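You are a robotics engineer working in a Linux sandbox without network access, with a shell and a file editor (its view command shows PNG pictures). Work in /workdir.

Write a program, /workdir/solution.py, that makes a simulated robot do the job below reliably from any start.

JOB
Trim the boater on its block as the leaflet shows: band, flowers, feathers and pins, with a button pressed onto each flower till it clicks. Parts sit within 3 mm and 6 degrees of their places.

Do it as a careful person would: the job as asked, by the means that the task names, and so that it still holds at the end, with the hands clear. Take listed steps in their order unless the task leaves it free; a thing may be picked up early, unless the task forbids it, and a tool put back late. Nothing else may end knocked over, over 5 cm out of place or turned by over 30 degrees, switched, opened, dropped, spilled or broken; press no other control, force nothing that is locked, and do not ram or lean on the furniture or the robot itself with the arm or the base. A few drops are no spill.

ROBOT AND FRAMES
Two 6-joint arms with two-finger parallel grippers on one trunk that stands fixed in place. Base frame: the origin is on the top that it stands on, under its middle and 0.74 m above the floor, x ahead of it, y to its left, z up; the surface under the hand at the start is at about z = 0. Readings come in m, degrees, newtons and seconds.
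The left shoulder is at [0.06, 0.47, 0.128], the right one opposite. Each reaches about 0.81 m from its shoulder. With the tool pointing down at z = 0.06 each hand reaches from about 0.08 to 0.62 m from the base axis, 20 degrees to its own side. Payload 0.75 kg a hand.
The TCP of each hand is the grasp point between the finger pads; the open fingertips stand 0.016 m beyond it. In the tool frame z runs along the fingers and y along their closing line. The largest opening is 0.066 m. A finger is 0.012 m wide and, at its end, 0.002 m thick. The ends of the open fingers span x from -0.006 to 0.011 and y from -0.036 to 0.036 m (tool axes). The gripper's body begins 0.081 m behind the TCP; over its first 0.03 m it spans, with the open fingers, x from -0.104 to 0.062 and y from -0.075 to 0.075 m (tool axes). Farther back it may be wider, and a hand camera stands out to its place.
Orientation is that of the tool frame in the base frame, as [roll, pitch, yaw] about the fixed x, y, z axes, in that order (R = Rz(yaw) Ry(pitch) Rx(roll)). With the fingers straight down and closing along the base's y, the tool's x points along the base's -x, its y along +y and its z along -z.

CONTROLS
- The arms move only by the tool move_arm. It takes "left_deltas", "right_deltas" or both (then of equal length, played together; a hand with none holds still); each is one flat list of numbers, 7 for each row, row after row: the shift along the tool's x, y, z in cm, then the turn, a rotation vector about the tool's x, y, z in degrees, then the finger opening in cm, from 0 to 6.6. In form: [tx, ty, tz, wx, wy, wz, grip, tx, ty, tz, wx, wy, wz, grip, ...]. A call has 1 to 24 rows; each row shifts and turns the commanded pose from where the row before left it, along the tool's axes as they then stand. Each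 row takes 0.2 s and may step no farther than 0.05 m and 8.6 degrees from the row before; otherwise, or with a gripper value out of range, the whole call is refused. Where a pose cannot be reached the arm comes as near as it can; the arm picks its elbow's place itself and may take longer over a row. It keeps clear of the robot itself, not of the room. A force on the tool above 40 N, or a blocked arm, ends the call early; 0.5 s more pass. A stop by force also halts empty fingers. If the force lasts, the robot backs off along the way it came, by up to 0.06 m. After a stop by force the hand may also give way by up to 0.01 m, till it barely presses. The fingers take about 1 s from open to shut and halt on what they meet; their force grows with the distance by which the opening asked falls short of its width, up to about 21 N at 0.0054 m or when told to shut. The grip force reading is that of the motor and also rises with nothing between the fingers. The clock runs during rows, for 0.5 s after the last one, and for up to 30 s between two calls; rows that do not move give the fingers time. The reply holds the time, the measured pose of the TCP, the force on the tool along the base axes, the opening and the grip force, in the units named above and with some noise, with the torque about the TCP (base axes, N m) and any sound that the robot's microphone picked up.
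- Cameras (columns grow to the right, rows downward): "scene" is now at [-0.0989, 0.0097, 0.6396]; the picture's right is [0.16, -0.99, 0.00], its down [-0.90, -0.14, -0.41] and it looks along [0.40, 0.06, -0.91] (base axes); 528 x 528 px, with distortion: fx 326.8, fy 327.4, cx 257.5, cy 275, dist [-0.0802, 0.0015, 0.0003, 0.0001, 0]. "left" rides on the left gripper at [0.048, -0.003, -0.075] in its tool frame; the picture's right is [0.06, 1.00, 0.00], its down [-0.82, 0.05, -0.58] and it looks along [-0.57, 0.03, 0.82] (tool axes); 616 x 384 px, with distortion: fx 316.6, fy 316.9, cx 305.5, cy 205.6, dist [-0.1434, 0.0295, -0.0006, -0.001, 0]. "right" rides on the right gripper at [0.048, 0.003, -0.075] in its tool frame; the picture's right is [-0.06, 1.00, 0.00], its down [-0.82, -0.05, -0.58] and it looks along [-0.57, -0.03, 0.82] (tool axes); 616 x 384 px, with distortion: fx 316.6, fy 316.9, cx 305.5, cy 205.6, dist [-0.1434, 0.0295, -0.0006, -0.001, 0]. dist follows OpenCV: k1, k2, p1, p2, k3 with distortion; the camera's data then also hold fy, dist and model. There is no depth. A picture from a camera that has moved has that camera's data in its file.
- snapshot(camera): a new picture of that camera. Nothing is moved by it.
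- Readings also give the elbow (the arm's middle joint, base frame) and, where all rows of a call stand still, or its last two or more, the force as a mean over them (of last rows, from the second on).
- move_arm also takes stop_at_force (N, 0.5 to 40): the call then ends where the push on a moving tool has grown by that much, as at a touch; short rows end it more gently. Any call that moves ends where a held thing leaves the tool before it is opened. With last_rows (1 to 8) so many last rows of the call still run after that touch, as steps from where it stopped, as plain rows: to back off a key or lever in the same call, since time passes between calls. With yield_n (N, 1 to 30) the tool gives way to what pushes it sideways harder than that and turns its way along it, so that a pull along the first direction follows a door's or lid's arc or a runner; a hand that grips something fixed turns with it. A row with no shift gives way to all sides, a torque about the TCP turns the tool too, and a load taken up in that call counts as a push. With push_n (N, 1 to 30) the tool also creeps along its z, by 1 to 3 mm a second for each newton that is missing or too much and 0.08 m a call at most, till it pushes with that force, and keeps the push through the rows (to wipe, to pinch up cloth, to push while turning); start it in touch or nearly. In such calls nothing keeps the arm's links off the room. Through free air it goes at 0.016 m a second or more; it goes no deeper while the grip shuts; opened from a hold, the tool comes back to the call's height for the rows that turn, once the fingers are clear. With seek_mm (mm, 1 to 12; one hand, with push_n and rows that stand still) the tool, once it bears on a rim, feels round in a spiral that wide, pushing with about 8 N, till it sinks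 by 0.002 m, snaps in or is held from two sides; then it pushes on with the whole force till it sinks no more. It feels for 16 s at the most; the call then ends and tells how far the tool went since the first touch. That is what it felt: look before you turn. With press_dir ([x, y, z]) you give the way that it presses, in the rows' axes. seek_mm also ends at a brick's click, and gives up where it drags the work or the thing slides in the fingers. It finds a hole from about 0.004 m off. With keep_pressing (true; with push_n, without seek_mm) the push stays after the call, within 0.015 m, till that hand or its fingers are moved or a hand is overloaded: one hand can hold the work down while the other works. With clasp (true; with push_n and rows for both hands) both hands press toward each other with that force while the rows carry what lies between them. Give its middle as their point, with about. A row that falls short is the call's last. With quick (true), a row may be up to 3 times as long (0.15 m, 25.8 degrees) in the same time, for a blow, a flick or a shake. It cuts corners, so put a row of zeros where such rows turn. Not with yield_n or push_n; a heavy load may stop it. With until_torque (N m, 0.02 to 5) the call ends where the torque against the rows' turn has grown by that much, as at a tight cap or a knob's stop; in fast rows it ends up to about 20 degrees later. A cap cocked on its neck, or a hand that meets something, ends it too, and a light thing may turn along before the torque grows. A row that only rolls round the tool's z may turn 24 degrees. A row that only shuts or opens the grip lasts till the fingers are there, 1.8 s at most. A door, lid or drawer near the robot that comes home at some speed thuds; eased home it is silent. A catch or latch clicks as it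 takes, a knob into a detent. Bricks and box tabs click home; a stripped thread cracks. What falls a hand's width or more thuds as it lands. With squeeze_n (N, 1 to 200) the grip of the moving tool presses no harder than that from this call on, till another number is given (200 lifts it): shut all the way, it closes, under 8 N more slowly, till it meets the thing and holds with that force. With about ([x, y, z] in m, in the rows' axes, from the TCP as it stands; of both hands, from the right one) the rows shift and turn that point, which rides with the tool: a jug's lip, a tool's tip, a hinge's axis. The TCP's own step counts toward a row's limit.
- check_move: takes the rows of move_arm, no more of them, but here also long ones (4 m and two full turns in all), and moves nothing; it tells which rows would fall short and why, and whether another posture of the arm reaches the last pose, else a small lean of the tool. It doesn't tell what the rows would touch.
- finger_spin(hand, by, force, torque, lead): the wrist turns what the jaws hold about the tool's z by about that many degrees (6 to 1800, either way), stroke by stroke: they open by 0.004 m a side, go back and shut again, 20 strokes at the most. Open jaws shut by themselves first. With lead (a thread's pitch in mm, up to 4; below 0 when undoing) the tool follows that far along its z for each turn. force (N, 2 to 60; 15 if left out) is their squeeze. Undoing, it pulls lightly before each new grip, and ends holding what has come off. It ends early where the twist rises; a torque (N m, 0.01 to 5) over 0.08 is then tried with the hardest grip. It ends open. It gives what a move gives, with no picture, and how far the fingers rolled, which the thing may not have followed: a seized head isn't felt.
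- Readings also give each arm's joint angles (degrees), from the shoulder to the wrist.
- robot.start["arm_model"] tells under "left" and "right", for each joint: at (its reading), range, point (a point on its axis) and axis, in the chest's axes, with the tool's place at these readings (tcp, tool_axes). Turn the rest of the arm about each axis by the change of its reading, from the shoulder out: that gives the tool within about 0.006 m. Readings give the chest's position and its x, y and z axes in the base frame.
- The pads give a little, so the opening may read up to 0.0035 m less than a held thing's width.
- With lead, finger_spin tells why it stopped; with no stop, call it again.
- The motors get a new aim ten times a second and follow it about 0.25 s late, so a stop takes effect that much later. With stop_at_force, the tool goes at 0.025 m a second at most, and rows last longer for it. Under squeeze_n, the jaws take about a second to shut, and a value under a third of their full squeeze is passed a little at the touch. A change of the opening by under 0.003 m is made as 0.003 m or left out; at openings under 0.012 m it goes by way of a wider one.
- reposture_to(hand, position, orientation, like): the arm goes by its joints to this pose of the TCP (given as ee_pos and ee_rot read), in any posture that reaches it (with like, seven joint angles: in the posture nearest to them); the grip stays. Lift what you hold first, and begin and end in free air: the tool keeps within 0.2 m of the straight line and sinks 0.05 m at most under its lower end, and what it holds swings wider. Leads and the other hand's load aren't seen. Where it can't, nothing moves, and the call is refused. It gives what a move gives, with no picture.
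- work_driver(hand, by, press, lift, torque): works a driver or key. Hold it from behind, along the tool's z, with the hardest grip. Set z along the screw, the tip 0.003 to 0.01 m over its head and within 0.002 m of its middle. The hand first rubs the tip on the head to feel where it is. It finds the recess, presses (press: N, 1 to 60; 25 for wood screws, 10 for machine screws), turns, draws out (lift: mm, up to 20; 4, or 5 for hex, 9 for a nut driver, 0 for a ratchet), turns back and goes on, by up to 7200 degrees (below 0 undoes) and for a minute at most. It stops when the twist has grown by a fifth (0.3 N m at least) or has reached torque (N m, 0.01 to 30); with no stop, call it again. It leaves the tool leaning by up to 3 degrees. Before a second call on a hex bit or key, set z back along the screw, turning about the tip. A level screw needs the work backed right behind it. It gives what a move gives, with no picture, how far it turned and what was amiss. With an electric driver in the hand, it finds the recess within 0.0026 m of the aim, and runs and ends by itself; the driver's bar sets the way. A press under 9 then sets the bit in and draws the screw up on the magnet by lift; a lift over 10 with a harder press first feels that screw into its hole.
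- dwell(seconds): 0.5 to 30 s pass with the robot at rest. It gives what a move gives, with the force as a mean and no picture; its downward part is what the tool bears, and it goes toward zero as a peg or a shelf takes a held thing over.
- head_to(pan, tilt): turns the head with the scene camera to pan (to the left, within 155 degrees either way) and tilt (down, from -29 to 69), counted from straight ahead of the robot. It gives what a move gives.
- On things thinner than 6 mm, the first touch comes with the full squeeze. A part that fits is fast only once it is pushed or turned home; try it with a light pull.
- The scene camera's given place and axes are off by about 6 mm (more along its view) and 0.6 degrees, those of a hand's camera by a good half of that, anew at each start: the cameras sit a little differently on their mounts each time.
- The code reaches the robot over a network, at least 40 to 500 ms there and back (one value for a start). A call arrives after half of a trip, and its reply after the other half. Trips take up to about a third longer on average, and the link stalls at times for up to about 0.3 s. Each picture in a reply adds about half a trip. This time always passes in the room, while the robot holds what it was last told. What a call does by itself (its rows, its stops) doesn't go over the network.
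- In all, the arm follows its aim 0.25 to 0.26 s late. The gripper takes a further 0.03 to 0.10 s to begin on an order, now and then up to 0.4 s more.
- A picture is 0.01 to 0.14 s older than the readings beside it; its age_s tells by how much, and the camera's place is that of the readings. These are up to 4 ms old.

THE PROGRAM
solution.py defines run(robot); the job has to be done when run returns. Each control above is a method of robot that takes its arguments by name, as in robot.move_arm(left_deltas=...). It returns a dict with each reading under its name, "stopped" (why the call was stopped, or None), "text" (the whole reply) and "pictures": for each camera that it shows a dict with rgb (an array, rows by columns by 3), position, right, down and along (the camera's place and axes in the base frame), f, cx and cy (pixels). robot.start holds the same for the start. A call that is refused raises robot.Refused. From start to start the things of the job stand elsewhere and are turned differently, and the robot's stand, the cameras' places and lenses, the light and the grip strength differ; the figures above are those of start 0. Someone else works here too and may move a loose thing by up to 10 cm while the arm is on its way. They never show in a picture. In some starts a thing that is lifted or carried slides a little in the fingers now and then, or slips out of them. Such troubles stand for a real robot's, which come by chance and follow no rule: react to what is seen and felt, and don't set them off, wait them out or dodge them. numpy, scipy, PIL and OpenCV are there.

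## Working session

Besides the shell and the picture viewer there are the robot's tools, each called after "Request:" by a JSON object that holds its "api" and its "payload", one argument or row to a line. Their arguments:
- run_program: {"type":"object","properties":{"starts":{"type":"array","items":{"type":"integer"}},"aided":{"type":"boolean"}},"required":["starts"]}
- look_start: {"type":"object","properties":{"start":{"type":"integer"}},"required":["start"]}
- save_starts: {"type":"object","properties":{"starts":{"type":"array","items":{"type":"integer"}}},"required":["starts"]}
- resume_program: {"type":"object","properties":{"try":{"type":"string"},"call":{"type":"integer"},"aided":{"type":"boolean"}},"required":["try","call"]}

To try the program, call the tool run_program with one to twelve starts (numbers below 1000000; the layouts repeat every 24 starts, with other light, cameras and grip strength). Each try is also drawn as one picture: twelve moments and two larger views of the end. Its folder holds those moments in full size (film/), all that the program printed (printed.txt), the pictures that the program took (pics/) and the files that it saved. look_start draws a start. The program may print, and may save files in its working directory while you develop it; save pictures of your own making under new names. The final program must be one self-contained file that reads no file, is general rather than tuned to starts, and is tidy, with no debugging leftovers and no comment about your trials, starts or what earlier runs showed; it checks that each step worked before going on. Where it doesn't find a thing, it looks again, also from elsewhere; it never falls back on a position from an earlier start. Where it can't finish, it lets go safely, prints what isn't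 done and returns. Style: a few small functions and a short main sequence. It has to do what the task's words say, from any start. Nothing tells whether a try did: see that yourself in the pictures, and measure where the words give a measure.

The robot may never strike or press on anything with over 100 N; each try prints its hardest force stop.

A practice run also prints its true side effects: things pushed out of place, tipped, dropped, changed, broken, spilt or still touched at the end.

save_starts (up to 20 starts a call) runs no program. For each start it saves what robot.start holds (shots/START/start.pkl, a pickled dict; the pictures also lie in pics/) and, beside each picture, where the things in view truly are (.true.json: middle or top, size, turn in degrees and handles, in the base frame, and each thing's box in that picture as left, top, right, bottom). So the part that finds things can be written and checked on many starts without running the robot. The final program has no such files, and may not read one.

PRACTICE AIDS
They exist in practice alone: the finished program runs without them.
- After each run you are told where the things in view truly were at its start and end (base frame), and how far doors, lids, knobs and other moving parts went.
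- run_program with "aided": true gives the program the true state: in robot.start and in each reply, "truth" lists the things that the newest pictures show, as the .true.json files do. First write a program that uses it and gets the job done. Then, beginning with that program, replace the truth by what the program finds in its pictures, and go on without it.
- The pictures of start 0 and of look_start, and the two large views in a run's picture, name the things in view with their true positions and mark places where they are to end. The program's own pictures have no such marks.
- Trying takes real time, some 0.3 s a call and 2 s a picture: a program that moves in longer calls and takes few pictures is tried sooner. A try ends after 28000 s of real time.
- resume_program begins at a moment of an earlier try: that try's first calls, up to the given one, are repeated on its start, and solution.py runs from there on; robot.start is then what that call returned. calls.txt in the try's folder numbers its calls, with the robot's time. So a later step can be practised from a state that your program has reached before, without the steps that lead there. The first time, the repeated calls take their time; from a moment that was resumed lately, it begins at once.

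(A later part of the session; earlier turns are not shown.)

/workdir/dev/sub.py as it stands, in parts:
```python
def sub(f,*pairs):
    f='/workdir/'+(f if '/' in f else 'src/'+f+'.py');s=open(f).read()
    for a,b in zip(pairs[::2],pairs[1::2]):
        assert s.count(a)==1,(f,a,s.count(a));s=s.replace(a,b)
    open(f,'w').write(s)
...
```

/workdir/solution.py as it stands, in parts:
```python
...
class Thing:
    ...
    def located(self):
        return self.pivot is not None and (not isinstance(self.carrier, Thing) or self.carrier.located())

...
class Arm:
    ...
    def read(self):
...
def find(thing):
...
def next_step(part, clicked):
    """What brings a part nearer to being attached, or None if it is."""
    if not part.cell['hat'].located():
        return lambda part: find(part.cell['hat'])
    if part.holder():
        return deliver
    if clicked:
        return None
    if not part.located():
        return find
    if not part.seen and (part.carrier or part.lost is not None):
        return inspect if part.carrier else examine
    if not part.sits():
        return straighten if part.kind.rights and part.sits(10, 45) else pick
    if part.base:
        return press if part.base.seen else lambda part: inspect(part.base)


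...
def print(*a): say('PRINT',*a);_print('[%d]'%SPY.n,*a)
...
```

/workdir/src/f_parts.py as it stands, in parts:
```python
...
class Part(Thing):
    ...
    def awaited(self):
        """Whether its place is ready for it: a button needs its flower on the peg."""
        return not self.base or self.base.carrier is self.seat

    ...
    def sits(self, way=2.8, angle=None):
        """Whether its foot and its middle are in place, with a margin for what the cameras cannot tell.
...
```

```bash
cd /workdir && python3 - <<'P'
exec(open('dev/sub.py').read())
sub('h_work', """    if not part.sits():
        return straighten if part.kind.rights and part.sits(10, 45) else pick
    if part.base:""", """    if not (part.awaited() or part.base.located()):
        return lambda part: find(part.base)
    if not part.sits():
        return straighten if part.kind.rights and part.sits(10, 45) else pick
    if part.base:""")
P
dev/mk.sh final && python3 -c "
import solution; print('ok', solution.run)" && grep -n -i -E "truth|open\(|dev/|debug|sabot|print\(" solution.py; wc -l solution.py; cp solution.py dev/solution_072.py; rm -rf dev/src_072; cp -r src dev/src_072; cat src/f_parts.py
```

```text
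ok <function run at 0x7fb966b5b9c0>
1991:            print(f'{trouble}; trying again')
2031:        print(trouble)
2036:    print('Not done or not confirmed: ' + ', '.join(dict.fromkeys(undone)) if undone else 'The boater is trimmed.')
2036 solution.py
# ---------------------------------------------------------------- parts and how to hold them

# A grip is the tool's pose in the part's frame, where the part is `width` thick. Only a grip that
# `sets` is sure enough for putting the part in its place. From one that is too slanted, the part
# is let go on the table with a `lean`, to be taken anew. Pads that close on a flat side turn a part
# in its hole, so where room is short they may come askew by one of the `swivels`.
Grip = namedtuple('Grip', 'tool cost opening width squeeze sets lean swivels', defaults=[200, True, 0, (0,)])
# A patch is a part's most telling spot of colour; without a colour, it has that of the part's name.
Patch = namedtuple('Patch', 'colour middle radius')
# A part looks the same after each `period` of yaw (0 if it is round). Its `tip` meets its place when
# it is still `entry` above it. It is let go `drop` above it, as a part that is pressed on its seat
# jolts the hat; it settles with a `twist`, and may end `leeway` degrees off. In the hand, its distance
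# from the camera may be mistaken by `illusion`. Each of its `tries` is an offset along and across the
# camera's sight, and how far the hand may be held back. `search` finds it on the table; `rights` are
# pinches that line it up, and in its place a share `proof` of its outline has to show. If it falls, it
# may come to `tilt` so far, show its `back` and need one of its `rescues` as a grip.
Kind = namedtuple('Kind', 'shape solids grips patch period tip entry drop leeway twist illusion tries search rights '
                          'proof tilt back rescues', defaults=[0, 0, [(0, 0, 20)] * 2, None, (), 0.6, 180, None, []])
BUTTON_TRIES = [(0, 0, 2.6), (-1.1, 0, 2.6), (1.1, 0, 2.6), (0, 1.1, 2.6), (0, -1.1, 2.6), (0, 0, 20)]
SHAFT_TRIES = [(0, 0, 20), (0, 0, 20), (2.2, 0, 20), (-2.2, 0, 20)]


def pinch(point, yaw, tilt=0, roll=0, short=0):
    return hand_pose(point, yaw, tilt, roll) @ shift(0, 0, -short) @ inv(PADS)


def low_pinches(steepest, *jaws):
    """Grips on a flat thing, with the fingertips just off the ground. Those that lean most reach
    under the brim, but their camera sees too little of where the thing is to set it."""
    leans = (0, 0, 0), (15, 0, 0), (30, 0, 0), (42, 0, 0), (42, 0, 3), (15, 180, 0), (30, 180, 0)
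    return [Grip(pinch((-short, 0, 1.5 + 7.8 * np.cos(np.radians(tilt - 40))), 0, tilt, roll),
                 (tilt / 30) ** 2 + roll / 180 + short / 2, *jaws, sets=roll or tilt <= steepest)
            for tilt, roll, short in leans]


def slanted_pinches(height, *jaws):
    """Grips on a flat thing from its edge and from its back."""
    return [Grip(pinch((0, 0, height), 0, tilt, short=3.5), min(tilt / 35, 5.5) ** 2, *jaws, sets=False,
                 lean=tilt - (52 if tilt < 110 else 72)) for tilt in range(60, 221, 20)]


def side_pinches(height, yaws, *jaws):
    """Grips on a slender thing that lies flat."""
    return [Grip(pinch((0, 0, height), yaw, tilt, short=2.5), tilt / 15, *jaws, sets=tilt < 70, lean=90 * (tilt > 70))
            for yaw in yaws for tilt in (48, 58, 75, 90, 110)]


def wall_pinches(angle):
    """Grips on the band's wall, at that angle from its bow."""
    x, y = np.cos(np.radians(angle)), np.sin(np.radians(angle))
    normal = np.degrees(np.arctan2(y / 72.8, x / 83))
    return [Grip(pinch((83 * x, 72.8 * y, 14), normal + way), 2, 26, 3, sets=False) for way in (90, -90)]


TUBE_GRIPS = [Grip(pinch((-95, 0, 14), 0, tilt, roll), abs(tilt) / 12 + roll / 90, 64, 48, sets=not roll)
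              for tilt in (-15, 0, 15, 30) for roll in (0, 180)]
WALL_GRIPS = [grip for angle in (50, 90, 130, 230, 270, 310) for grip in wall_pinches(angle)]
FLOWER_GRIPS = low_pinches(30, 54, 44.7, 3)
PEARL_GRIPS = [Grip(pinch((0, 0, 33), 0, tilt), tilt / 30, 28, 14.5) for tilt in (0, 12, 25)]
VANE_GRIPS = [Grip(shift(0, 2.7, 68) @ turn('x', -4) @ pinch((0, 0, 0), yaw, tilt), 0, 24, 6.3, 10, False,
                   swivels=range(-36, 37, 12)) for yaw in (0, 180) for tilt in (15, 30, 45, 55)]
FERRULE_GRIPS = [Grip(pinch((0, 0, 12), yaw, tilt), 0, 22, 10, 4)
                 for yaw in (-120, -90, -60, 45, 90, 105, 120) for tilt in (50, 60)]
KINDS = {
    'band': Kind(BAND, solids(np.vstack([drum(85, 75, 0, BAND_TOP), oval(40, 35, 0)]), BOW, LUGS), TUBE_GRIPS + WALL_GRIPS,
                 Patch('navy', (0, 0, 13), 85), period=360, tip=0, entry=CROWN_TOP - BRIM_TOP, drop=2.5, leeway=0.8,
                 search=Survey.band, rights=TUBE_GRIPS[::2], tilt=45),
    'flower': Kind(FLOWER, solids(lathe((23, 0), (23, 5), (15, FLOWER_TOP))), FLOWER_GRIPS,
                   Patch(None, (0, 0, 5), 20), period=60, tip=0, entry=PEG_TOP - BRIM_TOP, drop=9, leeway=4, illusion=2,
                   search=Survey.flower, rights=FLOWER_GRIPS[:3], proof=0.56, back=FLOWER_BACK,
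                   rescues=slanted_pinches(4, 54, 44.7, 3)),
    'button': Kind(BUTTON, solids(*BUTTON[0].pieces), low_pinches(15, 28, 18), Patch('gilt', (0, 0, 7), 8), period=0,
                   tip=0, entry=PEG_TOP - BRIM_TOP - FLOWER_TOP, drop=2, leeway=20, illusion=12, tries=BUTTON_TRIES,
                   search=Survey.button, back=BUTTON_BACK, rescues=slanted_pinches(6, 28, 17)),
    'pin': Kind(PIN, solids(PEARL, lathe((4, 0), (3, 28)), SHAFT), PEARL_GRIPS, Patch('gilt', (0, 0, 13), 12), period=0,
                tip=-SHAFT_LENGTH, entry=SHAFT_LENGTH, drop=8, leeway=6, illusion=12, tries=SHAFT_TRIES,
                tilt=150, rescues=side_pinches(33, [0], 28, 14.5)),
    'feather': Kind(None, solids(FERRULE, np.vstack(VANE), SHAFT), VANE_GRIPS + FERRULE_GRIPS,
                    Patch(None, (0, 2.7, 62), 35), period=360, tip=-SHAFT_LENGTH, entry=SHAFT_LENGTH, drop=8, leeway=4.3,
                    twist=3, illusion=5, tries=SHAFT_TRIES, rights=VANE_GRIPS, proof=0.68, tilt=150,
                    rescues=side_pinches(12, range(0, 360, 30), 22, 10, 4))}


class Part(Thing):
    """A thing that belongs at the pose `spot` on its `seat`; a button also has a flower as its `base`."""

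    def __init__(self, cell, name, seat, spot, base=None):
        self.kind = KINDS[name.split()[-1]]
        super().__init__(cell, name, self.kind.shape or PLUMES[name.split()[0]], self.kind.solids)
        self.seat, self.spot, self.base, self.grip, self.troubles, self.settings = seat, spot, base, None, 0, 0
        self.seen = self.known = self.fumbled = self.unsure = False
        self.slim = self.kind.tip != 0 or self.kind.period == 0
        self.colour = self.kind.patch.colour or name.split()[0]
        self.grips, self.turns, self.lost = self.kind.grips, turn('z', np.arange(0, 360, self.kind.period or 15)), None

    def stray(self):
        """Note that it may from now on lie anyhow, and so may any button that could be taken for it."""
        T = self.pose()
        for part in self.cell.things.values():
            if part is self or self.base and part.shape is self.shape:
                part.lost, part.seen, part.grips = T, False, self.kind.grips + self.kind.rescues

    def mark(self, T):
        """Where its patch is if it has the pose T."""
        return apply(T, [self.kind.patch.middle])[0]

    def stands(self):
        """Whether it stands upright on the table."""
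        return not self.carrier and abs(self.pose()[2, 3]) < 3 and self.pose()[2, 2] > 0.998

    def goal(self):
        return self.seat.pose() @ self.spot

    def awaited(self):
        """Whether its place is ready for it: a button needs its flower on the peg."""
        return not self.base or self.base.carrier is self.seat

    def holder(self):
        return self.carrier if isinstance(self.carrier, Arm) else None

    def look(self, eye):
        """A feather's rib shows from one side only. Felt and feathers are squashed by the fingers."""
        shape = self.kind.back if eye[2] < 0 and self.kind.back else self.shape
        shape = [layer for layer in shape if layer is not RIB or eye[1] < -0.25 * abs(eye[0])]
        if self.holder() and self.grip.squeeze < 200:
            return squashed(shape, self.local()[1, :3], np.clip(self.carrier.width / self.grip.width, 0.6, 1))
        return shape

    def spread(self, sigma):
        """A picture tells nothing of how a button is turned."""
        return sigma * np.where(np.arange(6) < 3, 1, 0.05 if self.kind is KINDS['button'] else 1)

    def rest(self, T, seat):
        """Believe it let go at T on a seat, or on the table. A peg leaves a flower little play."""
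        play, lean = (0.4, 1.3) if seat and self.kind is KINDS['flower'] else (0.6 if seat and self.kind.tip else 1, 2.5)
        self.put(T, self.spread(np.array([play, play, 1, lean, lean, 10 if self.kind is KINDS['feather'] else 3])), seat)

    def sits(self, way=2.8, angle=None):
        """Whether its foot and its middle are in place, with a margin for what the cameras cannot tell.
        The more often it was set and the more it carries, the less another try is worth. A flower's lean
        is mostly an effect of its shadow, and its button presses it flat."""
        if self.carrier is not self.seat or not self.awaited():
            return False
        off = inv(self.goal()) @ self.pose()
        points = np.outer((0, 0.5), (0, 0, np.ptp(self.cloud[:, 2]) + 2 * self.kind.tip))
        yaw = wrap(heading(off), self.kind.period) if self.kind.period else 0
        lean = np.degrees(np.arccos(min(off[2, 2], 1)))
        turned = np.hypot(yaw, lean / 4 if self.kind is KINDS['flower'] else lean)
        grace = self.settings - 1 + sum(thing.carrier is self for thing in self.cell.things.values()) / 2
        return (norm(apply(off, points) - points, axis=1).max() < way + 0.1 * grace
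                and turned < (angle or self.kind.leeway + 0.4 * grace))


def leaflet(cell):
    """The things of the job, and its parts in the order of the leaflet's steps: up to the buttons, and
    from there on. What later steps may disturb comes up again in the second half, to be checked."""
    hat = Thing(cell, 'hat', hat_shape(PEGS.values()), HAT_SOLIDS)
    holder = Thing(cell, 'holder', HOLDER, solids(HOLDER_BLOCK))
    for number in range(3):
        Thing(cell, f'easel {number}', EASEL, EASEL_SOLIDS)
    band = Part(cell, 'band', hat, shift(0, 0, BRIM_TOP) @ turn('z', -90))
    flowers = [Part(cell, f'{colour} flower', hat, shift(*peg, BRIM_TOP) @ turn('z', 30)) for colour, peg in PEGS.items()]
    buttons = [Part(cell, f'{flower.name}\'s button', hat, flower.spot @ shift(0, 0, FLOWER_TOP + 1), flower)
               for flower in flowers]
    pins = [Part(cell, name, band, shift(*tube)) for name, tube in zip(('first pin', 'second pin'), PLAIN_TUBES)]
    feathers = [Part(cell, name, band, shift(*tube) @ turn('z', 90))
                for name, tube in zip(('green feather', 'purple feather'), BOW_TUBES[::-1])]
    for part in pins + feathers:
        part.put(shift(HOLES[part.name], 0, HOLDER_TOP), (1, 1, 0.3, 2, 2, 2), holder)
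    return [band, *flowers, *buttons], [*flowers, band, *pins, *feathers]
```

Request:
{"api": "run_program", "payload": {
  "starts": [612,613,614,615,616,617,618,619,620,621,622,623],
  "aided": false
}}

```text
start 612: the program ran to its end; ended at 1291 s after 688 calls; force stops 0; side effects: none; picture: runs/072_start612/film.png
truly, at the start (base frame, m): navy hat band middle [0.197, 0.283, 0.013], turned -104.0 degrees; green feather middle [0.413, 0.322, 0.07], turned -90.0 degrees; pearl hat pin middle [0.412, 0.222, 0.038], turned -90.0 degrees; purple feather middle [0.413, 0.272, 0.07], turned -90.0 degrees; pearl hat pin middle [0.412, 0.172, 0.038], turned -90.0 degrees; red felt flower middle [0.412, -0.287, 0.006], turned -137.0 degrees; yellow felt flower middle [0.244, -0.305, 0.006], turned 81.0 degrees; pink felt flower middle [0.147, -0.174, 0.006], turned -128.0 degrees; blue felt flower middle [0.155, -0.04, 0.006], turned -116.0 degrees; gilt press button middle [0.18, -0.109, 0.007], turned 19.0 degrees; gilt press button middle [0.536, -0.446, 0.007], turned -4.0 degrees; gilt press button middle [0.187, -0.426, 0.007], turned -79.0 degrees; gilt press button middle [0.342, -0.207, 0.007], turned 164.0 degrees; plain boater middle [0.342, -0.03, 0.055], turned -90.0 degrees; feather holder middle [0.412, 0.247, 0.014], turned -90.0 degrees; leaflet middle [0.595, -0.188, 0.133], turned -93.0 degrees
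truly, at the end (base frame, m): navy hat band middle [0.343, -0.035, 0.038], turned -89.0 degrees; green feather middle [0.325, -0.124, 0.093], turned 1.0 degrees; pearl hat pin middle [0.361, 0.064, 0.061], turned -107.0 degrees; purple feather middle [0.363, -0.123, 0.093], turned 1.0 degrees; pearl hat pin middle [0.323, 0.065, 0.061], turned -78.0 degrees; red felt flower middle [0.281, 0.058, 0.031], turned -30.0 degrees; yellow felt flower middle [0.246, 0.003, 0.031], turned 90.0 degrees; pink felt flower middle [0.246, -0.065, 0.031], turned -89.0 degrees; blue felt flower middle [0.282, -0.119, 0.031], turned 150.0 degrees; gilt press button middle [0.247, -0.065, 0.044], turned 33.0 degrees; gilt press button middle [0.282, -0.119, 0.044], turned 28.0 degrees; gilt press button middle [0.281, 0.058, 0.044], turned 87.0 degrees; gilt press button middle [0.246, 0.003, 0.044], turned 114.0 degrees; long brim piece middle [0.34, -0.52, 0.012], turned 0.0 degrees; short brim piece middle [0.34, -0.44, 0.012], turned 90.0 degrees; short brim piece middle [0.34, -0.6, 0.012], turned 90.0 degrees
The boater is trimmed.

start 613: the program ran to its end; ended at 1392 s after 706 calls; force stops 0; side effects: none; picture: runs/072_start613/film.png
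truly, at the start (base frame, m): navy hat band middle [0.127, 0.245, 0.013], turned -68.0 degrees; green feather middle [0.356, 0.308, 0.07], turned -86.0 degrees; pearl hat pin middle [0.362, 0.208, 0.038], turned -86.0 degrees; purple feather middle [0.36, 0.258, 0.07], turned -86.0 degrees; pearl hat pin middle [0.366, 0.158, 0.038], turned -86.0 degrees; red felt flower middle [0.124, -0.158, 0.006], turned -173.0 degrees; yellow felt flower middle [0.234, -0.344, 0.006], turned -90.0 degrees; pink felt flower middle [0.188, -0.242, 0.006], turned 76.0 degrees; blue felt flower middle [0.052, -0.208, 0.006], turned 177.0 degrees; gilt press button middle [0.448, -0.001, 0.007], turned 110.0 degrees; gilt press button middle [0.392, -0.255, 0.007], turned -157.0 degrees; gilt press button middle [0.143, -0.36, 0.007], turned -22.0 degrees; gilt press button middle [0.296, -0.373, 0.007], turned -1.0 degrees; plain boater middle [0.292, -0.03, 0.055], turned -90.0 degrees; feather holder middle [0.36, 0.233, 0.014], turned -86.0 degrees; leaflet middle [0.553, -0.252, 0.133], turned -89.0 degrees
truly, at the end (base frame, m): navy hat band middle [0.293, -0.034, 0.038], turned -90.0 degrees; green feather middle [0.274, -0.122, 0.093], turned 2.0 degrees; pearl hat pin middle [0.311, 0.065, 0.061], turned -105.0 degrees; purple feather middle [0.312, -0.122, 0.093], turned 1.0 degrees; pearl hat pin middle [0.273, 0.065, 0.061], turned -74.0 degrees; red felt flower middle [0.232, 0.058, 0.031], turned 89.0 degrees; yellow felt flower middle [0.196, 0.004, 0.031], turned -29.0 degrees; pink felt flower middle [0.197, -0.065, 0.031], turned 150.0 degrees; blue felt flower middle [0.232, -0.119, 0.031], turned 148.0 degrees; gilt press button middle [0.232, -0.119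, 0.044], turned 125.0 degrees; gilt press button middle [0.196, 0.003, 0.044], turned 159.0 degrees; gilt press button middle [0.231, 0.058, 0.044], turned 93.0 degrees; gilt press button middle [0.197, -0.065, 0.044], turned 74.0 degrees; long brim piece middle [0.29, -0.52, 0.012], turned 0.0 degrees; short brim piece middle [0.29, -0.44, 0.012], turned 90.0 degrees; short brim piece middle [0.29, -0.6, 0.012], turned 90.0 degrees
The boater is trimmed.

start 614: the program ran to its end; ended at 1601 s after 753 calls; force stops 0; side effects: none; picture: runs/072_start614/film.png
truly, at the start (base frame, m): navy hat band middle [0.206, 0.282, 0.013], turned -21.0 degrees; green feather middle [0.38, 0.431, 0.07], turned -72.0 degrees; pearl hat pin middle [0.409, 0.335, 0.038], turned -72.0 degrees; purple feather middle [0.395, 0.383, 0.07], turned -72.0 degrees; pearl hat pin middle [0.425, 0.288, 0.038], turned -72.0 degrees; red felt flower middle [0.156, -0.123, 0.006], turned 66.0 degrees; yellow felt flower middle [0.196, -0.299, 0.006], turned 30.0 degrees; pink felt flower middle [0.309, -0.203, 0.006], turned 117.0 degrees; blue felt flower middle [0.307, -0.313, 0.006], turned 110.0 degrees; gilt press button middle [0.393, -0.152, 0.007], turned 35.0 degrees; gilt press button middle [0.384, -0.25, 0.007], turned 62.0 degrees; gilt press button middle [0.226, -0.196, 0.007], turned -20.0 degrees; gilt press button middle [0.401, -0.205, 0.007], turned -169.0 degrees; plain boater middle [0.342, 0.02, 0.055], turned -90.0 degrees; leaflet middle [0.59, -0.183, 0.133], turned -91.0 degrees; feather holder middle [0.402, 0.359, 0.014], turned -72.0 degrees
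truly, at the end (base frame, m): navy hat band middle [0.341, 0.015, 0.038], turned -90.0 degrees; green feather middle [0.322, -0.074, 0.093], turned 1.0 degrees; pearl hat pin middle [0.36, 0.113, 0.061], turned -94.0 degrees; purple feather middle [0.36, -0.074, 0.093], turned 0.0 degrees; pearl hat pin middle [0.322, 0.113, 0.061], turned -92.0 degrees; red felt flower middle [0.281, 0.108, 0.031], turned 150.0 degrees; yellow felt flower middle [0.246, 0.054, 0.031], turned 89.0 degrees; pink felt flower middle [0.245, -0.016, 0.031], turned -150.0 degrees; blue felt flower middle [0.281, -0.07, 0.031], turned -150.0 degrees; gilt press button middle [0.281, -0.069, 0.044], turned 96.0 degrees; gilt press button middle [0.246, 0.053, 0.044], turned -177.0 degrees; gilt press button middle [0.246, -0.015, 0.044], turned -65.0 degrees; gilt press button middle [0.281, 0.108, 0.044], turned -96.0 degrees; long brim piece middle [0.34, -0.47, 0.012], turned 0.0 degrees; short brim piece middle [0.34, -0.55, 0.012], turned 90.0 degrees; short brim piece middle [0.34, -0.39, 0.012], turned 90.0 degrees
the red flower's button is not where it was; trying again
The boater is trimmed.

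start 615: the program ran to its end; ended at 1597 s after 768 calls; force stops 0; side effects: none; picture: runs/072_start615/film.png
truly, at the start (base frame, m): navy hat band middle [0.138, 0.273, 0.013], turned -167.0 degrees; green feather middle [0.424, 0.365, 0.07], turned -89.0 degrees; pearl hat pin middle [0.424, 0.265, 0.038], turned -89.0 degrees; purple feather middle [0.425, 0.315, 0.07], turned -89.0 degrees; pearl hat pin middle [0.425, 0.215, 0.038], turned -89.0 degrees; red felt flower middle [0.346, -0.28, 0.006], turned -20.0 degrees; yellow felt flower middle [0.386, -0.155, 0.006], turned -178.0 degrees; pink felt flower middle [0.189, 0.12, 0.006], turned 53.0 degrees; blue felt flower middle [0.09, -0.089, 0.006], turned 14.0 degrees; gilt press button middle [0.327, -0.188, 0.007], turned -102.0 degrees; gilt press button middle [0.181, -0.073, 0.007], turned -16.0 degrees; gilt press button middle [0.278, -0.284, 0.007], turned 3.0 degrees; gilt press button middle [0.421, -0.27, 0.007], turned 8.0 degrees; plain boater middle [0.342, 0.02, 0.055], turned -90.0 degrees; leaflet middle [0.593, -0.191, 0.133], turned -92.0 degrees; feather holder middle [0.424, 0.29, 0.014], turned -89.0 degrees
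truly, at the end (base frame, m): navy hat band middle [0.342, 0.016, 0.038], turned -90.0 degrees; green feather middle [0.323, -0.073, 0.093], turned 1.0 degrees; pearl hat pin middle [0.36, 0.115, 0.061], turned -105.0 degrees; purple feather middle [0.361, -0.073, 0.093], turned 3.0 degrees; pearl hat pin middle [0.322, 0.115, 0.061], turned -106.0 degrees; red felt flower middle [0.281, 0.108, 0.031], turned 90.0 degrees; yellow felt flower middle [0.245, 0.054, 0.031], turned -91.0 degrees; pink felt flower middle [0.246, -0.015, 0.031], turned -30.0 degrees; blue felt flower middle [0.281, -0.069, 0.031], turned -30.0 degrees; gilt press button middle [0.246, -0.015, 0.044], turned 6.0 degrees; gilt press button middle [0.281, 0.109, 0.044], turned 42.0 degrees; gilt press button middle [0.282, -0.069, 0.044], turned 36.0 degrees; gilt press button middle [0.246, 0.054, 0.044], turned 128.0 degrees; long brim piece middle [0.34, -0.47, 0.012], turned 0.0 degrees; short brim piece middle [0.34, -0.55, 0.012], turned 90.0 degrees; short brim piece middle [0.34, -0.39, 0.012], turned 90.0 degrees
The boater is trimmed.

start 616: the program ran to its end; ended at 1460 s after 713 calls; force stops 0; side effects: none; picture: runs/072_start616/film.png
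truly, at the start (base frame, m): navy hat band middle [0.191, 0.291, 0.013], turned 30.0 degrees; green feather middle [0.421, 0.385, 0.07], turned -90.0 degrees; pearl hat pin middle [0.42, 0.285, 0.038], turned -90.0 degrees; purple feather middle [0.421, 0.335, 0.07], turned -90.0 degrees; pearl hat pin middle [0.42, 0.235, 0.038], turned -90.0 degrees; red felt flower middle [0.192, -0.011, 0.006], turned -152.0 degrees; yellow felt flower middle [0.094, -0.294, 0.006], turned 39.0 degrees; pink felt flower middle [0.182, -0.224, 0.006], turned 63.0 degrees; blue felt flower middle [0.422, -0.291, 0.006], turned -64.0 degrees; gilt press button middle [0.432, 0.145, 0.007], turned 86.0 degrees; gilt press button middle [0.407, -0.211, 0.007], turned 167.0 degrees; gilt press button middle [0.332, -0.134, 0.007], turned 40.0 degrees; gilt press button middle [0.239, -0.167, 0.007], turned -165.0 degrees; plain boater middle [0.342, 0.02, 0.055], turned -90.0 degrees; leaflet middle [0.588, -0.153, 0.133], turned -90.0 degrees; feather holder middle [0.42, 0.31, 0.014], turned -90.0 degrees
truly, at the end (base frame, m): navy hat band middle [0.342, 0.015, 0.038], turned -89.0 degrees; green feather middle [0.324, -0.074, 0.093], turned 2.0 degrees; pearl hat pin middle [0.359, 0.115, 0.061], turned -104.0 degrees; purple feather middle [0.361, -0.073, 0.093], turned 2.0 degrees; pearl hat pin middle [0.321, 0.114, 0.061], turned -90.0 degrees; red felt flower middle [0.28, 0.107, 0.031], turned -29.0 degrees; yellow felt flower middle [0.246, 0.052, 0.031], turned -28.0 degrees; pink felt flower middle [0.246, -0.016, 0.031], turned 150.0 degrees; blue felt flower middle [0.283, -0.071, 0.031], turned -28.0 degrees; gilt press button middle [0.28, 0.107, 0.044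], turned 25.0 degrees; gilt press button middle [0.283, -0.07, 0.044], turned -122.0 degrees; gilt press button middle [0.246, 0.052, 0.044], turned 129.0 degrees; gilt press button middle [0.246, -0.017, 0.045], turned 129.0 degrees; long brim piece middle [0.34, -0.47, 0.012], turned 0.0 degrees; short brim piece middle [0.34, -0.55, 0.012], turned 90.0 degrees; short brim piece middle [0.34, -0.39, 0.012], turned 90.0 degrees
the yellow flower's button is not where it was; trying again
The boater is trimmed.

start 617: the program ran to its end; ended at 1497 s after 785 calls; force stops 0; side effects: none; picture: runs/072_start617/film.png
truly, at the start (base frame, m): navy hat band middle [0.173, 0.271, 0.013], turned -8.0 degrees; green feather middle [0.416, 0.368, 0.07], turned -84.0 degrees; pearl hat pin middle [0.426, 0.269, 0.038], turned -84.0 degrees; purple feather middle [0.421, 0.319, 0.07], turned -84.0 degrees; pearl hat pin middle [0.431, 0.219, 0.038], turned -84.0 degrees; red felt flower middle [0.444, -0.107, 0.006], turned -85.0 degrees; yellow felt flower middle [0.376, -0.308, 0.006], turned -78.0 degrees; pink felt flower middle [0.355, -0.222, 0.006], turned -28.0 degrees; blue felt flower middle [0.191, -0.043, 0.006], turned 157.0 degrees; gilt press button middle [0.458, -0.34, 0.007], turned 95.0 degrees; gilt press button middle [0.266, -0.313, 0.007], turned -59.0 degrees; gilt press button middle [0.288, -0.229, 0.007], turned -166.0 degrees; gilt press button middle [0.215, -0.1, 0.007], turned 175.0 degrees; plain boater middle [0.342, 0.02, 0.055], turned -90.0 degrees; feather holder middle [0.423, 0.294, 0.014], turned -84.0 degrees; short brim piece middle [0.34, -0.39, 0.012], turned 90.0 degrees
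truly, at the end (base frame, m): navy hat band middle [0.344, 0.015, 0.038], turned -89.0 degrees; green feather middle [0.326, -0.073, 0.093], turned 2.0 degrees; pearl hat pin middle [0.361, 0.115, 0.061], turned -101.0 degrees; purple feather middle [0.364, -0.073, 0.093], turned 2.0 degrees; pearl hat pin middle [0.323, 0.114, 0.061], turned -88.0 degrees; red felt flower middle [0.279, 0.107, 0.031], turned -89.0 degrees; yellow felt flower middle [0.246, 0.053, 0.031], turned 32.0 degrees; pink felt flower middle [0.247, -0.016, 0.031], turned -88.0 degrees; blue felt flower middle [0.283, -0.07, 0.031], turned 150.0 degrees; gilt press button middle [0.246, 0.052, 0.044], turned 172.0 degrees; gilt press button middle [0.28, 0.107, 0.044], turned 63.0 degrees; gilt press button middle [0.284, -0.07, 0.044], turned -150.0 degrees; gilt press button middle [0.247, -0.017, 0.045], turned -107.0 degrees; long brim piece middle [0.34, -0.47, 0.012], turned 0.0 degrees; short brim piece middle [0.34, -0.55, 0.012], turned 90.0 degrees; short brim piece middle [0.34, -0.39, 0.012], turned 90.0 degrees
The boater is trimmed.

start 618: the program ran to its end; ended at 1566 s after 729 calls; force stops 0; side effects: none; picture: runs/072_start618/film.png
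truly, at the start (base frame, m): navy hat band middle [0.247, 0.316, 0.013], turned 76.0 degrees; green feather middle [0.432, 0.385, 0.07], turned -90.0 degrees; pearl hat pin middle [0.43, 0.285, 0.038], turned -90.0 degrees; purple feather middle [0.432, 0.335, 0.07], turned -90.0 degrees; pearl hat pin middle [0.43, 0.235, 0.038], turned -90.0 degrees; red felt flower middle [0.256, -0.173, 0.006], turned -156.0 degrees; yellow felt flower middle [0.343, -0.306, 0.006], turned -102.0 degrees; pink felt flower middle [0.125, 0.005, 0.006], turned -105.0 degrees; blue felt flower middle [0.24, -0.268, 0.006], turned -50.0 degrees; gilt press button middle [0.339, -0.237, 0.007], turned -164.0 degrees; gilt press button middle [0.435, -0.15, 0.007], turned -95.0 degrees; gilt press button middle [0.403, -0.307, 0.007], turned -8.0 degrees; gilt press button middle [0.066, -0.133, 0.007], turned 92.0 degrees; plain boater middle [0.342, 0.02, 0.055], turned -90.0 degrees; leaflet middle [0.594, -0.143, 0.133], turned -89.0 degrees; feather holder middle [0.43, 0.31, 0.014], turned -90.0 degrees
truly, at the end (base frame, m): navy hat band middle [0.342, 0.016, 0.038], turned -90.0 degrees; green feather middle [0.324, -0.072, 0.093], turned 3.0 degrees; pearl hat pin middle [0.36, 0.115, 0.061], turned -88.0 degrees; purple feather middle [0.361, -0.072, 0.093], turned 0.0 degrees; pearl hat pin middle [0.323, 0.115, 0.061], turned -105.0 degrees; red felt flower middle [0.28, 0.108, 0.031], turned -29.0 degrees; yellow felt flower middle [0.245, 0.054, 0.031], turned -30.0 degrees; pink felt flower middle [0.245, -0.015, 0.031], turned -88.0 degrees; blue felt flower middle [0.281, -0.069, 0.031], turned -31.0 degrees; gilt press button middle [0.281, -0.069, 0.044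], turned -88.0 degrees; gilt press button middle [0.28, 0.108, 0.044], turned -51.0 degrees; gilt press button middle [0.245, 0.054, 0.044], turned 133.0 degrees; gilt press button middle [0.246, -0.015, 0.044], turned 17.0 degrees; long brim piece middle [0.34, -0.47, 0.012], turned 0.0 degrees; short brim piece middle [0.34, -0.55, 0.012], turned 90.0 degrees; short brim piece middle [0.34, -0.39, 0.012], turned 90.0 degrees
The boater is trimmed.

start 619: the program ran to its end; ended at 1427 s after 724 calls; force stops 0; side effects: none; picture: runs/072_start619/film.png
truly, at the start (base frame, m): navy hat band middle [0.275, 0.395, 0.013], turned -70.0 degrees; green feather middle [0.433, 0.386, 0.07], turned -90.0 degrees; pearl hat pin middle [0.431, 0.286, 0.038], turned -90.0 degrees; purple feather middle [0.433, 0.336, 0.07], turned -90.0 degrees; pearl hat pin middle [0.431, 0.236, 0.038], turned -90.0 degrees; red felt flower middle [0.045, -0.115, 0.006], turned 106.0 degrees; yellow felt flower middle [0.429, -0.132, 0.006], turned -88.0 degrees; pink felt flower middle [0.102, -0.251, 0.006], turned 29.0 degrees; blue felt flower middle [0.282, -0.175, 0.006], turned -7.0 degrees; gilt press button middle [0.193, 0.015, 0.007], turned -53.0 degrees; gilt press button middle [0.39, -0.234, 0.007], turned -68.0 degrees; gilt press button middle [0.336, -0.29, 0.007], turned -115.0 degrees; gilt press button middle [0.433, -0.284, 0.007], turned 1.0 degrees; plain boater middle [0.342, 0.02, 0.055], turned -90.0 degrees; leaflet middle [0.589, -0.16, 0.133], turned -90.0 degrees; feather holder middle [0.431, 0.311, 0.014], turned -90.0 degrees
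truly, at the end (base frame, m): navy hat band middle [0.342, 0.015, 0.038], turned -90.0 degrees; green feather middle [0.322, -0.073, 0.093], turned 1.0 degrees; pearl hat pin middle [0.361, 0.115, 0.061], turned -60.0 degrees; purple feather middle [0.36, -0.074, 0.093], turned 2.0 degrees; pearl hat pin middle [0.324, 0.115, 0.061], turned -32.0 degrees; red felt flower middle [0.282, 0.108, 0.031], turned 150.0 degrees; yellow felt flower middle [0.246, 0.054, 0.031], turned -30.0 degrees; pink felt flower middle [0.246, -0.015, 0.031], turned 90.0 degrees; blue felt flower middle [0.281, -0.07, 0.031], turned 30.0 degrees; gilt press button middle [0.246, 0.054, 0.044], turned -55.0 degrees; gilt press button middle [0.282, 0.108, 0.044], turned 37.0 degrees; gilt press button middle [0.246, -0.015, 0.044], turned 4.0 degrees; gilt press button middle [0.281, -0.069, 0.044], turned 97.0 degrees; long brim piece middle [0.34, -0.47, 0.012], turned 0.0 degrees; short brim piece middle [0.34, -0.55, 0.012], turned 90.0 degrees; short brim piece middle [0.34, -0.39, 0.012], turned 90.0 degrees
The boater is trimmed.

start 620: the program ran to its end; ended at 1319 s after 704 calls; force stops 0; side effects: none; picture: runs/072_start620/film.png
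truly, at the start (base frame, m): navy hat band middle [0.241, 0.274, 0.013], turned -12.0 degrees; green feather middle [0.424, 0.376, 0.07], turned -89.0 degrees; pearl hat pin middle [0.425, 0.276, 0.038], turned -89.0 degrees; purple feather middle [0.425, 0.326, 0.07], turned -89.0 degrees; pearl hat pin middle [0.426, 0.226, 0.038], turned -89.0 degrees; red felt flower middle [0.143, -0.329, 0.006], turned -114.0 degrees; yellow felt flower middle [0.157, -0.194, 0.006], turned 146.0 degrees; pink felt flower middle [0.151, 0.098, 0.006], turned -102.0 degrees; blue felt flower middle [0.323, -0.197, 0.006], turned -173.0 degrees; gilt press button middle [0.191, -0.066, 0.007], turned -37.0 degrees; gilt press button middle [0.151, -0.103, 0.007], turned -23.0 degrees; gilt press button middle [0.352, -0.127, 0.007], turned 0.0 degrees; gilt press button middle [0.336, -0.254, 0.007], turned -59.0 degrees; plain boater middle [0.342, 0.02, 0.055], turned -90.0 degrees; feather holder middle [0.424, 0.301, 0.014], turned -89.0 degrees; leaflet middle [0.59, -0.18, 0.133], turned -88.0 degrees
truly, at the end (base frame, m): navy hat band middle [0.342, 0.015, 0.038], turned -89.0 degrees; green feather middle [0.325, -0.075, 0.093], turned 1.0 degrees; pearl hat pin middle [0.36, 0.114, 0.061], turned -102.0 degrees; purple feather middle [0.363, -0.073, 0.093], turned 0.0 degrees; pearl hat pin middle [0.322, 0.113, 0.061], turned -107.0 degrees; red felt flower middle [0.281, 0.108, 0.031], turned -91.0 degrees; yellow felt flower middle [0.246, 0.054, 0.031], turned -149.0 degrees; pink felt flower middle [0.246, -0.015, 0.031], turned -150.0 degrees; blue felt flower middle [0.282, -0.069, 0.031], turned 150.0 degrees; gilt press button middle [0.281, 0.108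, 0.044], turned 52.0 degrees; gilt press button middle [0.247, -0.015, 0.044], turned 35.0 degrees; gilt press button middle [0.282, -0.069, 0.044], turned 0.0 degrees; gilt press button middle [0.246, 0.054, 0.044], turned 44.0 degrees; long brim piece middle [0.34, -0.47, 0.012], turned 0.0 degrees; short brim piece middle [0.34, -0.55, 0.012], turned 90.0 degrees; short brim piece middle [0.34, -0.39, 0.012], turned 90.0 degrees
The boater is trimmed.

start 621: the program ran to its end; ended at 1411 s after 733 calls; force stops 0; side effects: none; picture: runs/072_start621/film.png
truly, at the start (base frame, m): navy hat band middle [0.218, 0.327, 0.013], turned 83.0 degrees; green feather middle [0.378, 0.418, 0.07], turned -83.0 degrees; pearl hat pin middle [0.389, 0.319, 0.038], turned -83.0 degrees; purple feather middle [0.385, 0.369, 0.07], turned -83.0 degrees; pearl hat pin middle [0.396, 0.269, 0.038], turned -83.0 degrees; red felt flower middle [0.134, -0.141, 0.006], turned -150.0 degrees; yellow felt flower middle [0.38, -0.128, 0.006], turned -25.0 degrees; pink felt flower middle [0.142, -0.034, 0.006], turned -33.0 degrees; blue felt flower middle [0.22, -0.208, 0.006], turned 90.0 degrees; gilt press button middle [0.407, 0.183, 0.007], turned 108.0 degrees; gilt press button middle [0.288, -0.215, 0.007], turned 18.0 degrees; gilt press button middle [0.41, -0.322, 0.007], turned 157.0 degrees; gilt press button middle [0.175, -0.256, 0.007], turned 90.0 degrees; plain boater middle [0.342, 0.02, 0.055], turned -90.0 degrees; feather holder middle [0.386, 0.344, 0.014], turned -83.0 degrees; leaflet middle [0.594, -0.171, 0.133], turned -93.0 degrees
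truly, at the end (base frame, m): navy hat band middle [0.342, 0.017, 0.038], turned -91.0 degrees; green feather middle [0.32, -0.072, 0.093], turned 1.0 degrees; pearl hat pin middle [0.363, 0.115, 0.061], turned -119.0 degrees; purple feather middle [0.359, -0.072, 0.093], turned -1.0 degrees; pearl hat pin middle [0.325, 0.116, 0.061], turned -104.0 degrees; red felt flower middle [0.283, 0.111, 0.031], turned -90.0 degrees; yellow felt flower middle [0.247, 0.057, 0.031], turned 29.0 degrees; pink felt flower middle [0.246, -0.012, 0.031], turned 29.0 degrees; blue felt flower middle [0.28, -0.067, 0.031], turned -151.0 degrees; gilt press button middle [0.28, -0.067, 0.044], turned 34.0 degrees; gilt press button middle [0.283, 0.11, 0.044], turned 107.0 degrees; gilt press button middle [0.247, 0.057, 0.044], turned 126.0 degrees; gilt press button middle [0.246, -0.012, 0.044], turned 108.0 degrees; long brim piece middle [0.34, -0.47, 0.012], turned 0.0 degrees; short brim piece middle [0.34, -0.55, 0.012], turned 90.0 degrees; short brim piece middle [0.34, -0.39, 0.012], turned 90.0 degrees
the yellow flower is not where it was; trying again
The boater is trimmed.

start 622: the program ran to its end; ended at 1529 s after 792 calls; force stops 0; side effects: none; picture: runs/072_start622/film.png
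truly, at the start (base frame, m): navy hat band middle [0.136, 0.235, 0.013], turned 175.0 degrees; green feather middle [0.382, 0.335, 0.07], turned -90.0 degrees; pearl hat pin middle [0.38, 0.235, 0.038], turned -90.0 degrees; purple feather middle [0.382, 0.285, 0.07], turned -90.0 degrees; pearl hat pin middle [0.38, 0.185, 0.038], turned -90.0 degrees; red felt flower middle [0.105, -0.079, 0.006], turned -92.0 degrees; yellow felt flower middle [0.374, -0.165, 0.006], turned 110.0 degrees; pink felt flower middle [0.038, -0.245, 0.006], turned -173.0 degrees; blue felt flower middle [0.312, -0.299, 0.006], turned 22.0 degrees; gilt press button middle [0.216, -0.164, 0.007], turned -122.0 degrees; gilt press button middle [0.3, -0.195, 0.007], turned -172.0 degrees; gilt press button middle [0.05, -0.144, 0.007], turned -75.0 degrees; gilt press button middle [0.112, -0.2, 0.007], turned 121.0 degrees; plain boater middle [0.292, -0.03, 0.055], turned -90.0 degrees; feather holder middle [0.38, 0.26, 0.014], turned -90.0 degrees; leaflet middle [0.552, -0.191, 0.133], turned -90.0 degrees
truly, at the end (base frame, m): navy hat band middle [0.292, -0.034, 0.038], turned -90.0 degrees; green feather middle [0.273, -0.123, 0.093], turned 1.0 degrees; pearl hat pin middle [0.311, 0.064, 0.061], turned -105.0 degrees; purple feather middle [0.31, -0.123, 0.093], turned 0.0 degrees; pearl hat pin middle [0.273, 0.065, 0.061], turned -90.0 degrees; red felt flower middle [0.164, 0.087, 0.006], turned -86.0 degrees; yellow felt flower middle [0.196, 0.005, 0.031], turned 151.0 degrees; pink felt flower middle [0.195, -0.064, 0.031], turned -151.0 degrees; blue felt flower middle [0.229, -0.119, 0.031], turned -151.0 degrees; gilt press button middle [0.231, 0.058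, 0.044], turned -34.0 degrees; gilt press button middle [0.195, -0.064, 0.044], turned -97.0 degrees; gilt press button middle [0.23, -0.119, 0.044], turned -92.0 degrees; gilt press button middle [0.195, 0.004, 0.044], turned 30.0 degrees; long brim piece middle [0.29, -0.52, 0.012], turned 0.0 degrees; short brim piece middle [0.29, -0.44, 0.012], turned 90.0 degrees; short brim piece middle [0.29, -0.6, 0.012], turned 90.0 degrees
the red flower is not where it was; trying again
the fingers missed the red flower; trying again
Not done or not confirmed: red flower

start 623: the program ran to its end; ended at 1421 s after 717 calls; force stops 0; side effects: none; picture: runs/072_start623/film.png
truly, at the start (base frame, m): navy hat band middle [0.149, 0.288, 0.013], turned -141.0 degrees; green feather middle [0.379, 0.316, 0.07], turned -88.0 degrees; pearl hat pin middle [0.381, 0.216, 0.038], turned -88.0 degrees; purple feather middle [0.381, 0.266, 0.07], turned -88.0 degrees; pearl hat pin middle [0.383, 0.166, 0.038], turned -88.0 degrees; red felt flower middle [0.09, -0.173, 0.006], turned 86.0 degrees; yellow felt flower middle [0.367, -0.267, 0.006], turned -63.0 degrees; pink felt flower middle [0.389, -0.362, 0.006], turned -158.0 degrees; blue felt flower middle [0.193, -0.227, 0.006], turned -44.0 degrees; gilt press button middle [0.091, 0.042, 0.007], turned -12.0 degrees; gilt press button middle [0.266, -0.187, 0.007], turned 145.0 degrees; gilt press button middle [0.051, -0.283, 0.007], turned 18.0 degrees; gilt press button middle [0.368, -0.193, 0.007], turned 78.0 degrees; plain boater middle [0.292, -0.03, 0.055], turned -90.0 degrees; feather holder middle [0.38, 0.241, 0.014], turned -88.0 degrees; leaflet middle [0.542, -0.19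, 0.133], turned -88.0 degrees
truly, at the end (base frame, m): navy hat band middle [0.293, -0.035, 0.038], turned -89.0 degrees; green feather middle [0.275, -0.124, 0.093], turned 0.0 degrees; pearl hat pin middle [0.31, 0.064, 0.061], turned -104.0 degrees; purple feather middle [0.312, -0.123, 0.093], turned 4.0 degrees; pearl hat pin middle [0.272, 0.064, 0.061], turned -28.0 degrees; red felt flower middle [0.228, 0.057, 0.031], turned 152.0 degrees; yellow felt flower middle [0.194, 0.001, 0.031], turned -28.0 degrees; pink felt flower middle [0.198, -0.067, 0.031], turned -28.0 degrees; blue felt flower middle [0.235, -0.121, 0.031], turned -28.0 degrees; gilt press button middle [0.195, 0.001, 0.044], turned -24.0 degrees; gilt press button middle [0.234, -0.121, 0.044], turned -91.0 degrees; gilt press button middle [0.197, -0.068, 0.044], turned 80.0 degrees; gilt press button middle [0.229, 0.056, 0.044], turned -178.0 degrees; long brim piece middle [0.29, -0.52, 0.012], turned 0.0 degrees; short brim piece middle [0.29, -0.44, 0.012], turned 90.0 degrees; short brim piece middle [0.29, -0.6, 0.012], turned 90.0 degrees
the band is not where it was; trying again
The boater is trimmed.
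```

```bash
cd /workdir && ls runs/072_start622 | head -20 && ls runs/072_start622/pics | wc -l && cat runs/072_start622/printed.txt && sed -n 1,12p runs/072_start622/calls.txt && cat dev/t4.py && grep -n -i -E "click|thud|stop" runs/072_start622/calls.txt | head -40
```

```text
calls.txt
film
film.png
pics
printed.txt
solution.py
364
the red flower is not where it was; trying again
the fingers missed the red flower; trying again
Not done or not confirmed: red flower
1 5.2 s move_arm
2 10.0 s move_arm
3 11.1 s head_to
4 11.2 s snapshot
5 25.3 s move_arm
6 25.4 s snapshot
7 31.8 s move_arm
8 31.8 s snapshot
9 36.6 s move_arm
10 40.3 s move_arm
11 43.1 s move_arm
12 44.9 s move_arm
exec(open('/workdir/dev/lib.py').read())
def rundir(a): return sorted(glob.glob(f'/workdir/runs/*{a}'))[-1]
def getdump(run): return pickle.load(open(run+'/dump.pk','rb'))
def shot_view(s):
    pic=dict(rgb=cv2.imdecode(s['jpg'],1),f=s['focus'][0],fy=s['focus'][1],cx=s['middle'][0],cy=s['middle'][1],dist=s['dist'])
    return View(s['side'],pic,lambda:s['cam'],s['covers'])
def shots(run,ns,out='pics/a.png',cols=3,crop=None,k=1,marks=True):
    D=getdump(run);ims=[]
    for s in D['shots']:
        if s['n'] not in ns: continue
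        v=shot_view(s);im=big(v,k)
        for f in s['fits'] if marks else []: overlay(im,v,[Layer(*l) for l in f['shape']],v.pose()@f['after'],k,.8)
        if crop: im=im[crop[1]*k:crop[3]*k,crop[0]*k:crop[2]*k].copy()
        cv2.putText(im,str(s['n'])+' '+' '.join('%.2f'%f['share'] for f in s['fits']),(3,14),0,.5,(0,255,255),1);ims.append(im)
    mont(ims,out,cols)
if __name__=='__main__':
    run=rundir(sys.argv[1]);ns=[int(x) for x in sys.argv[2].split(',')]
    shots(run,ns,cols=int(sys.argv[3]) if len(sys.argv)>3 else 3,crop=eval(sys.argv[4]) if len(sys.argv)>4 else None,k=int(sys.argv[5]) if len(sys.argv)>5 else 1,marks=len(sys.argv)<7)
```

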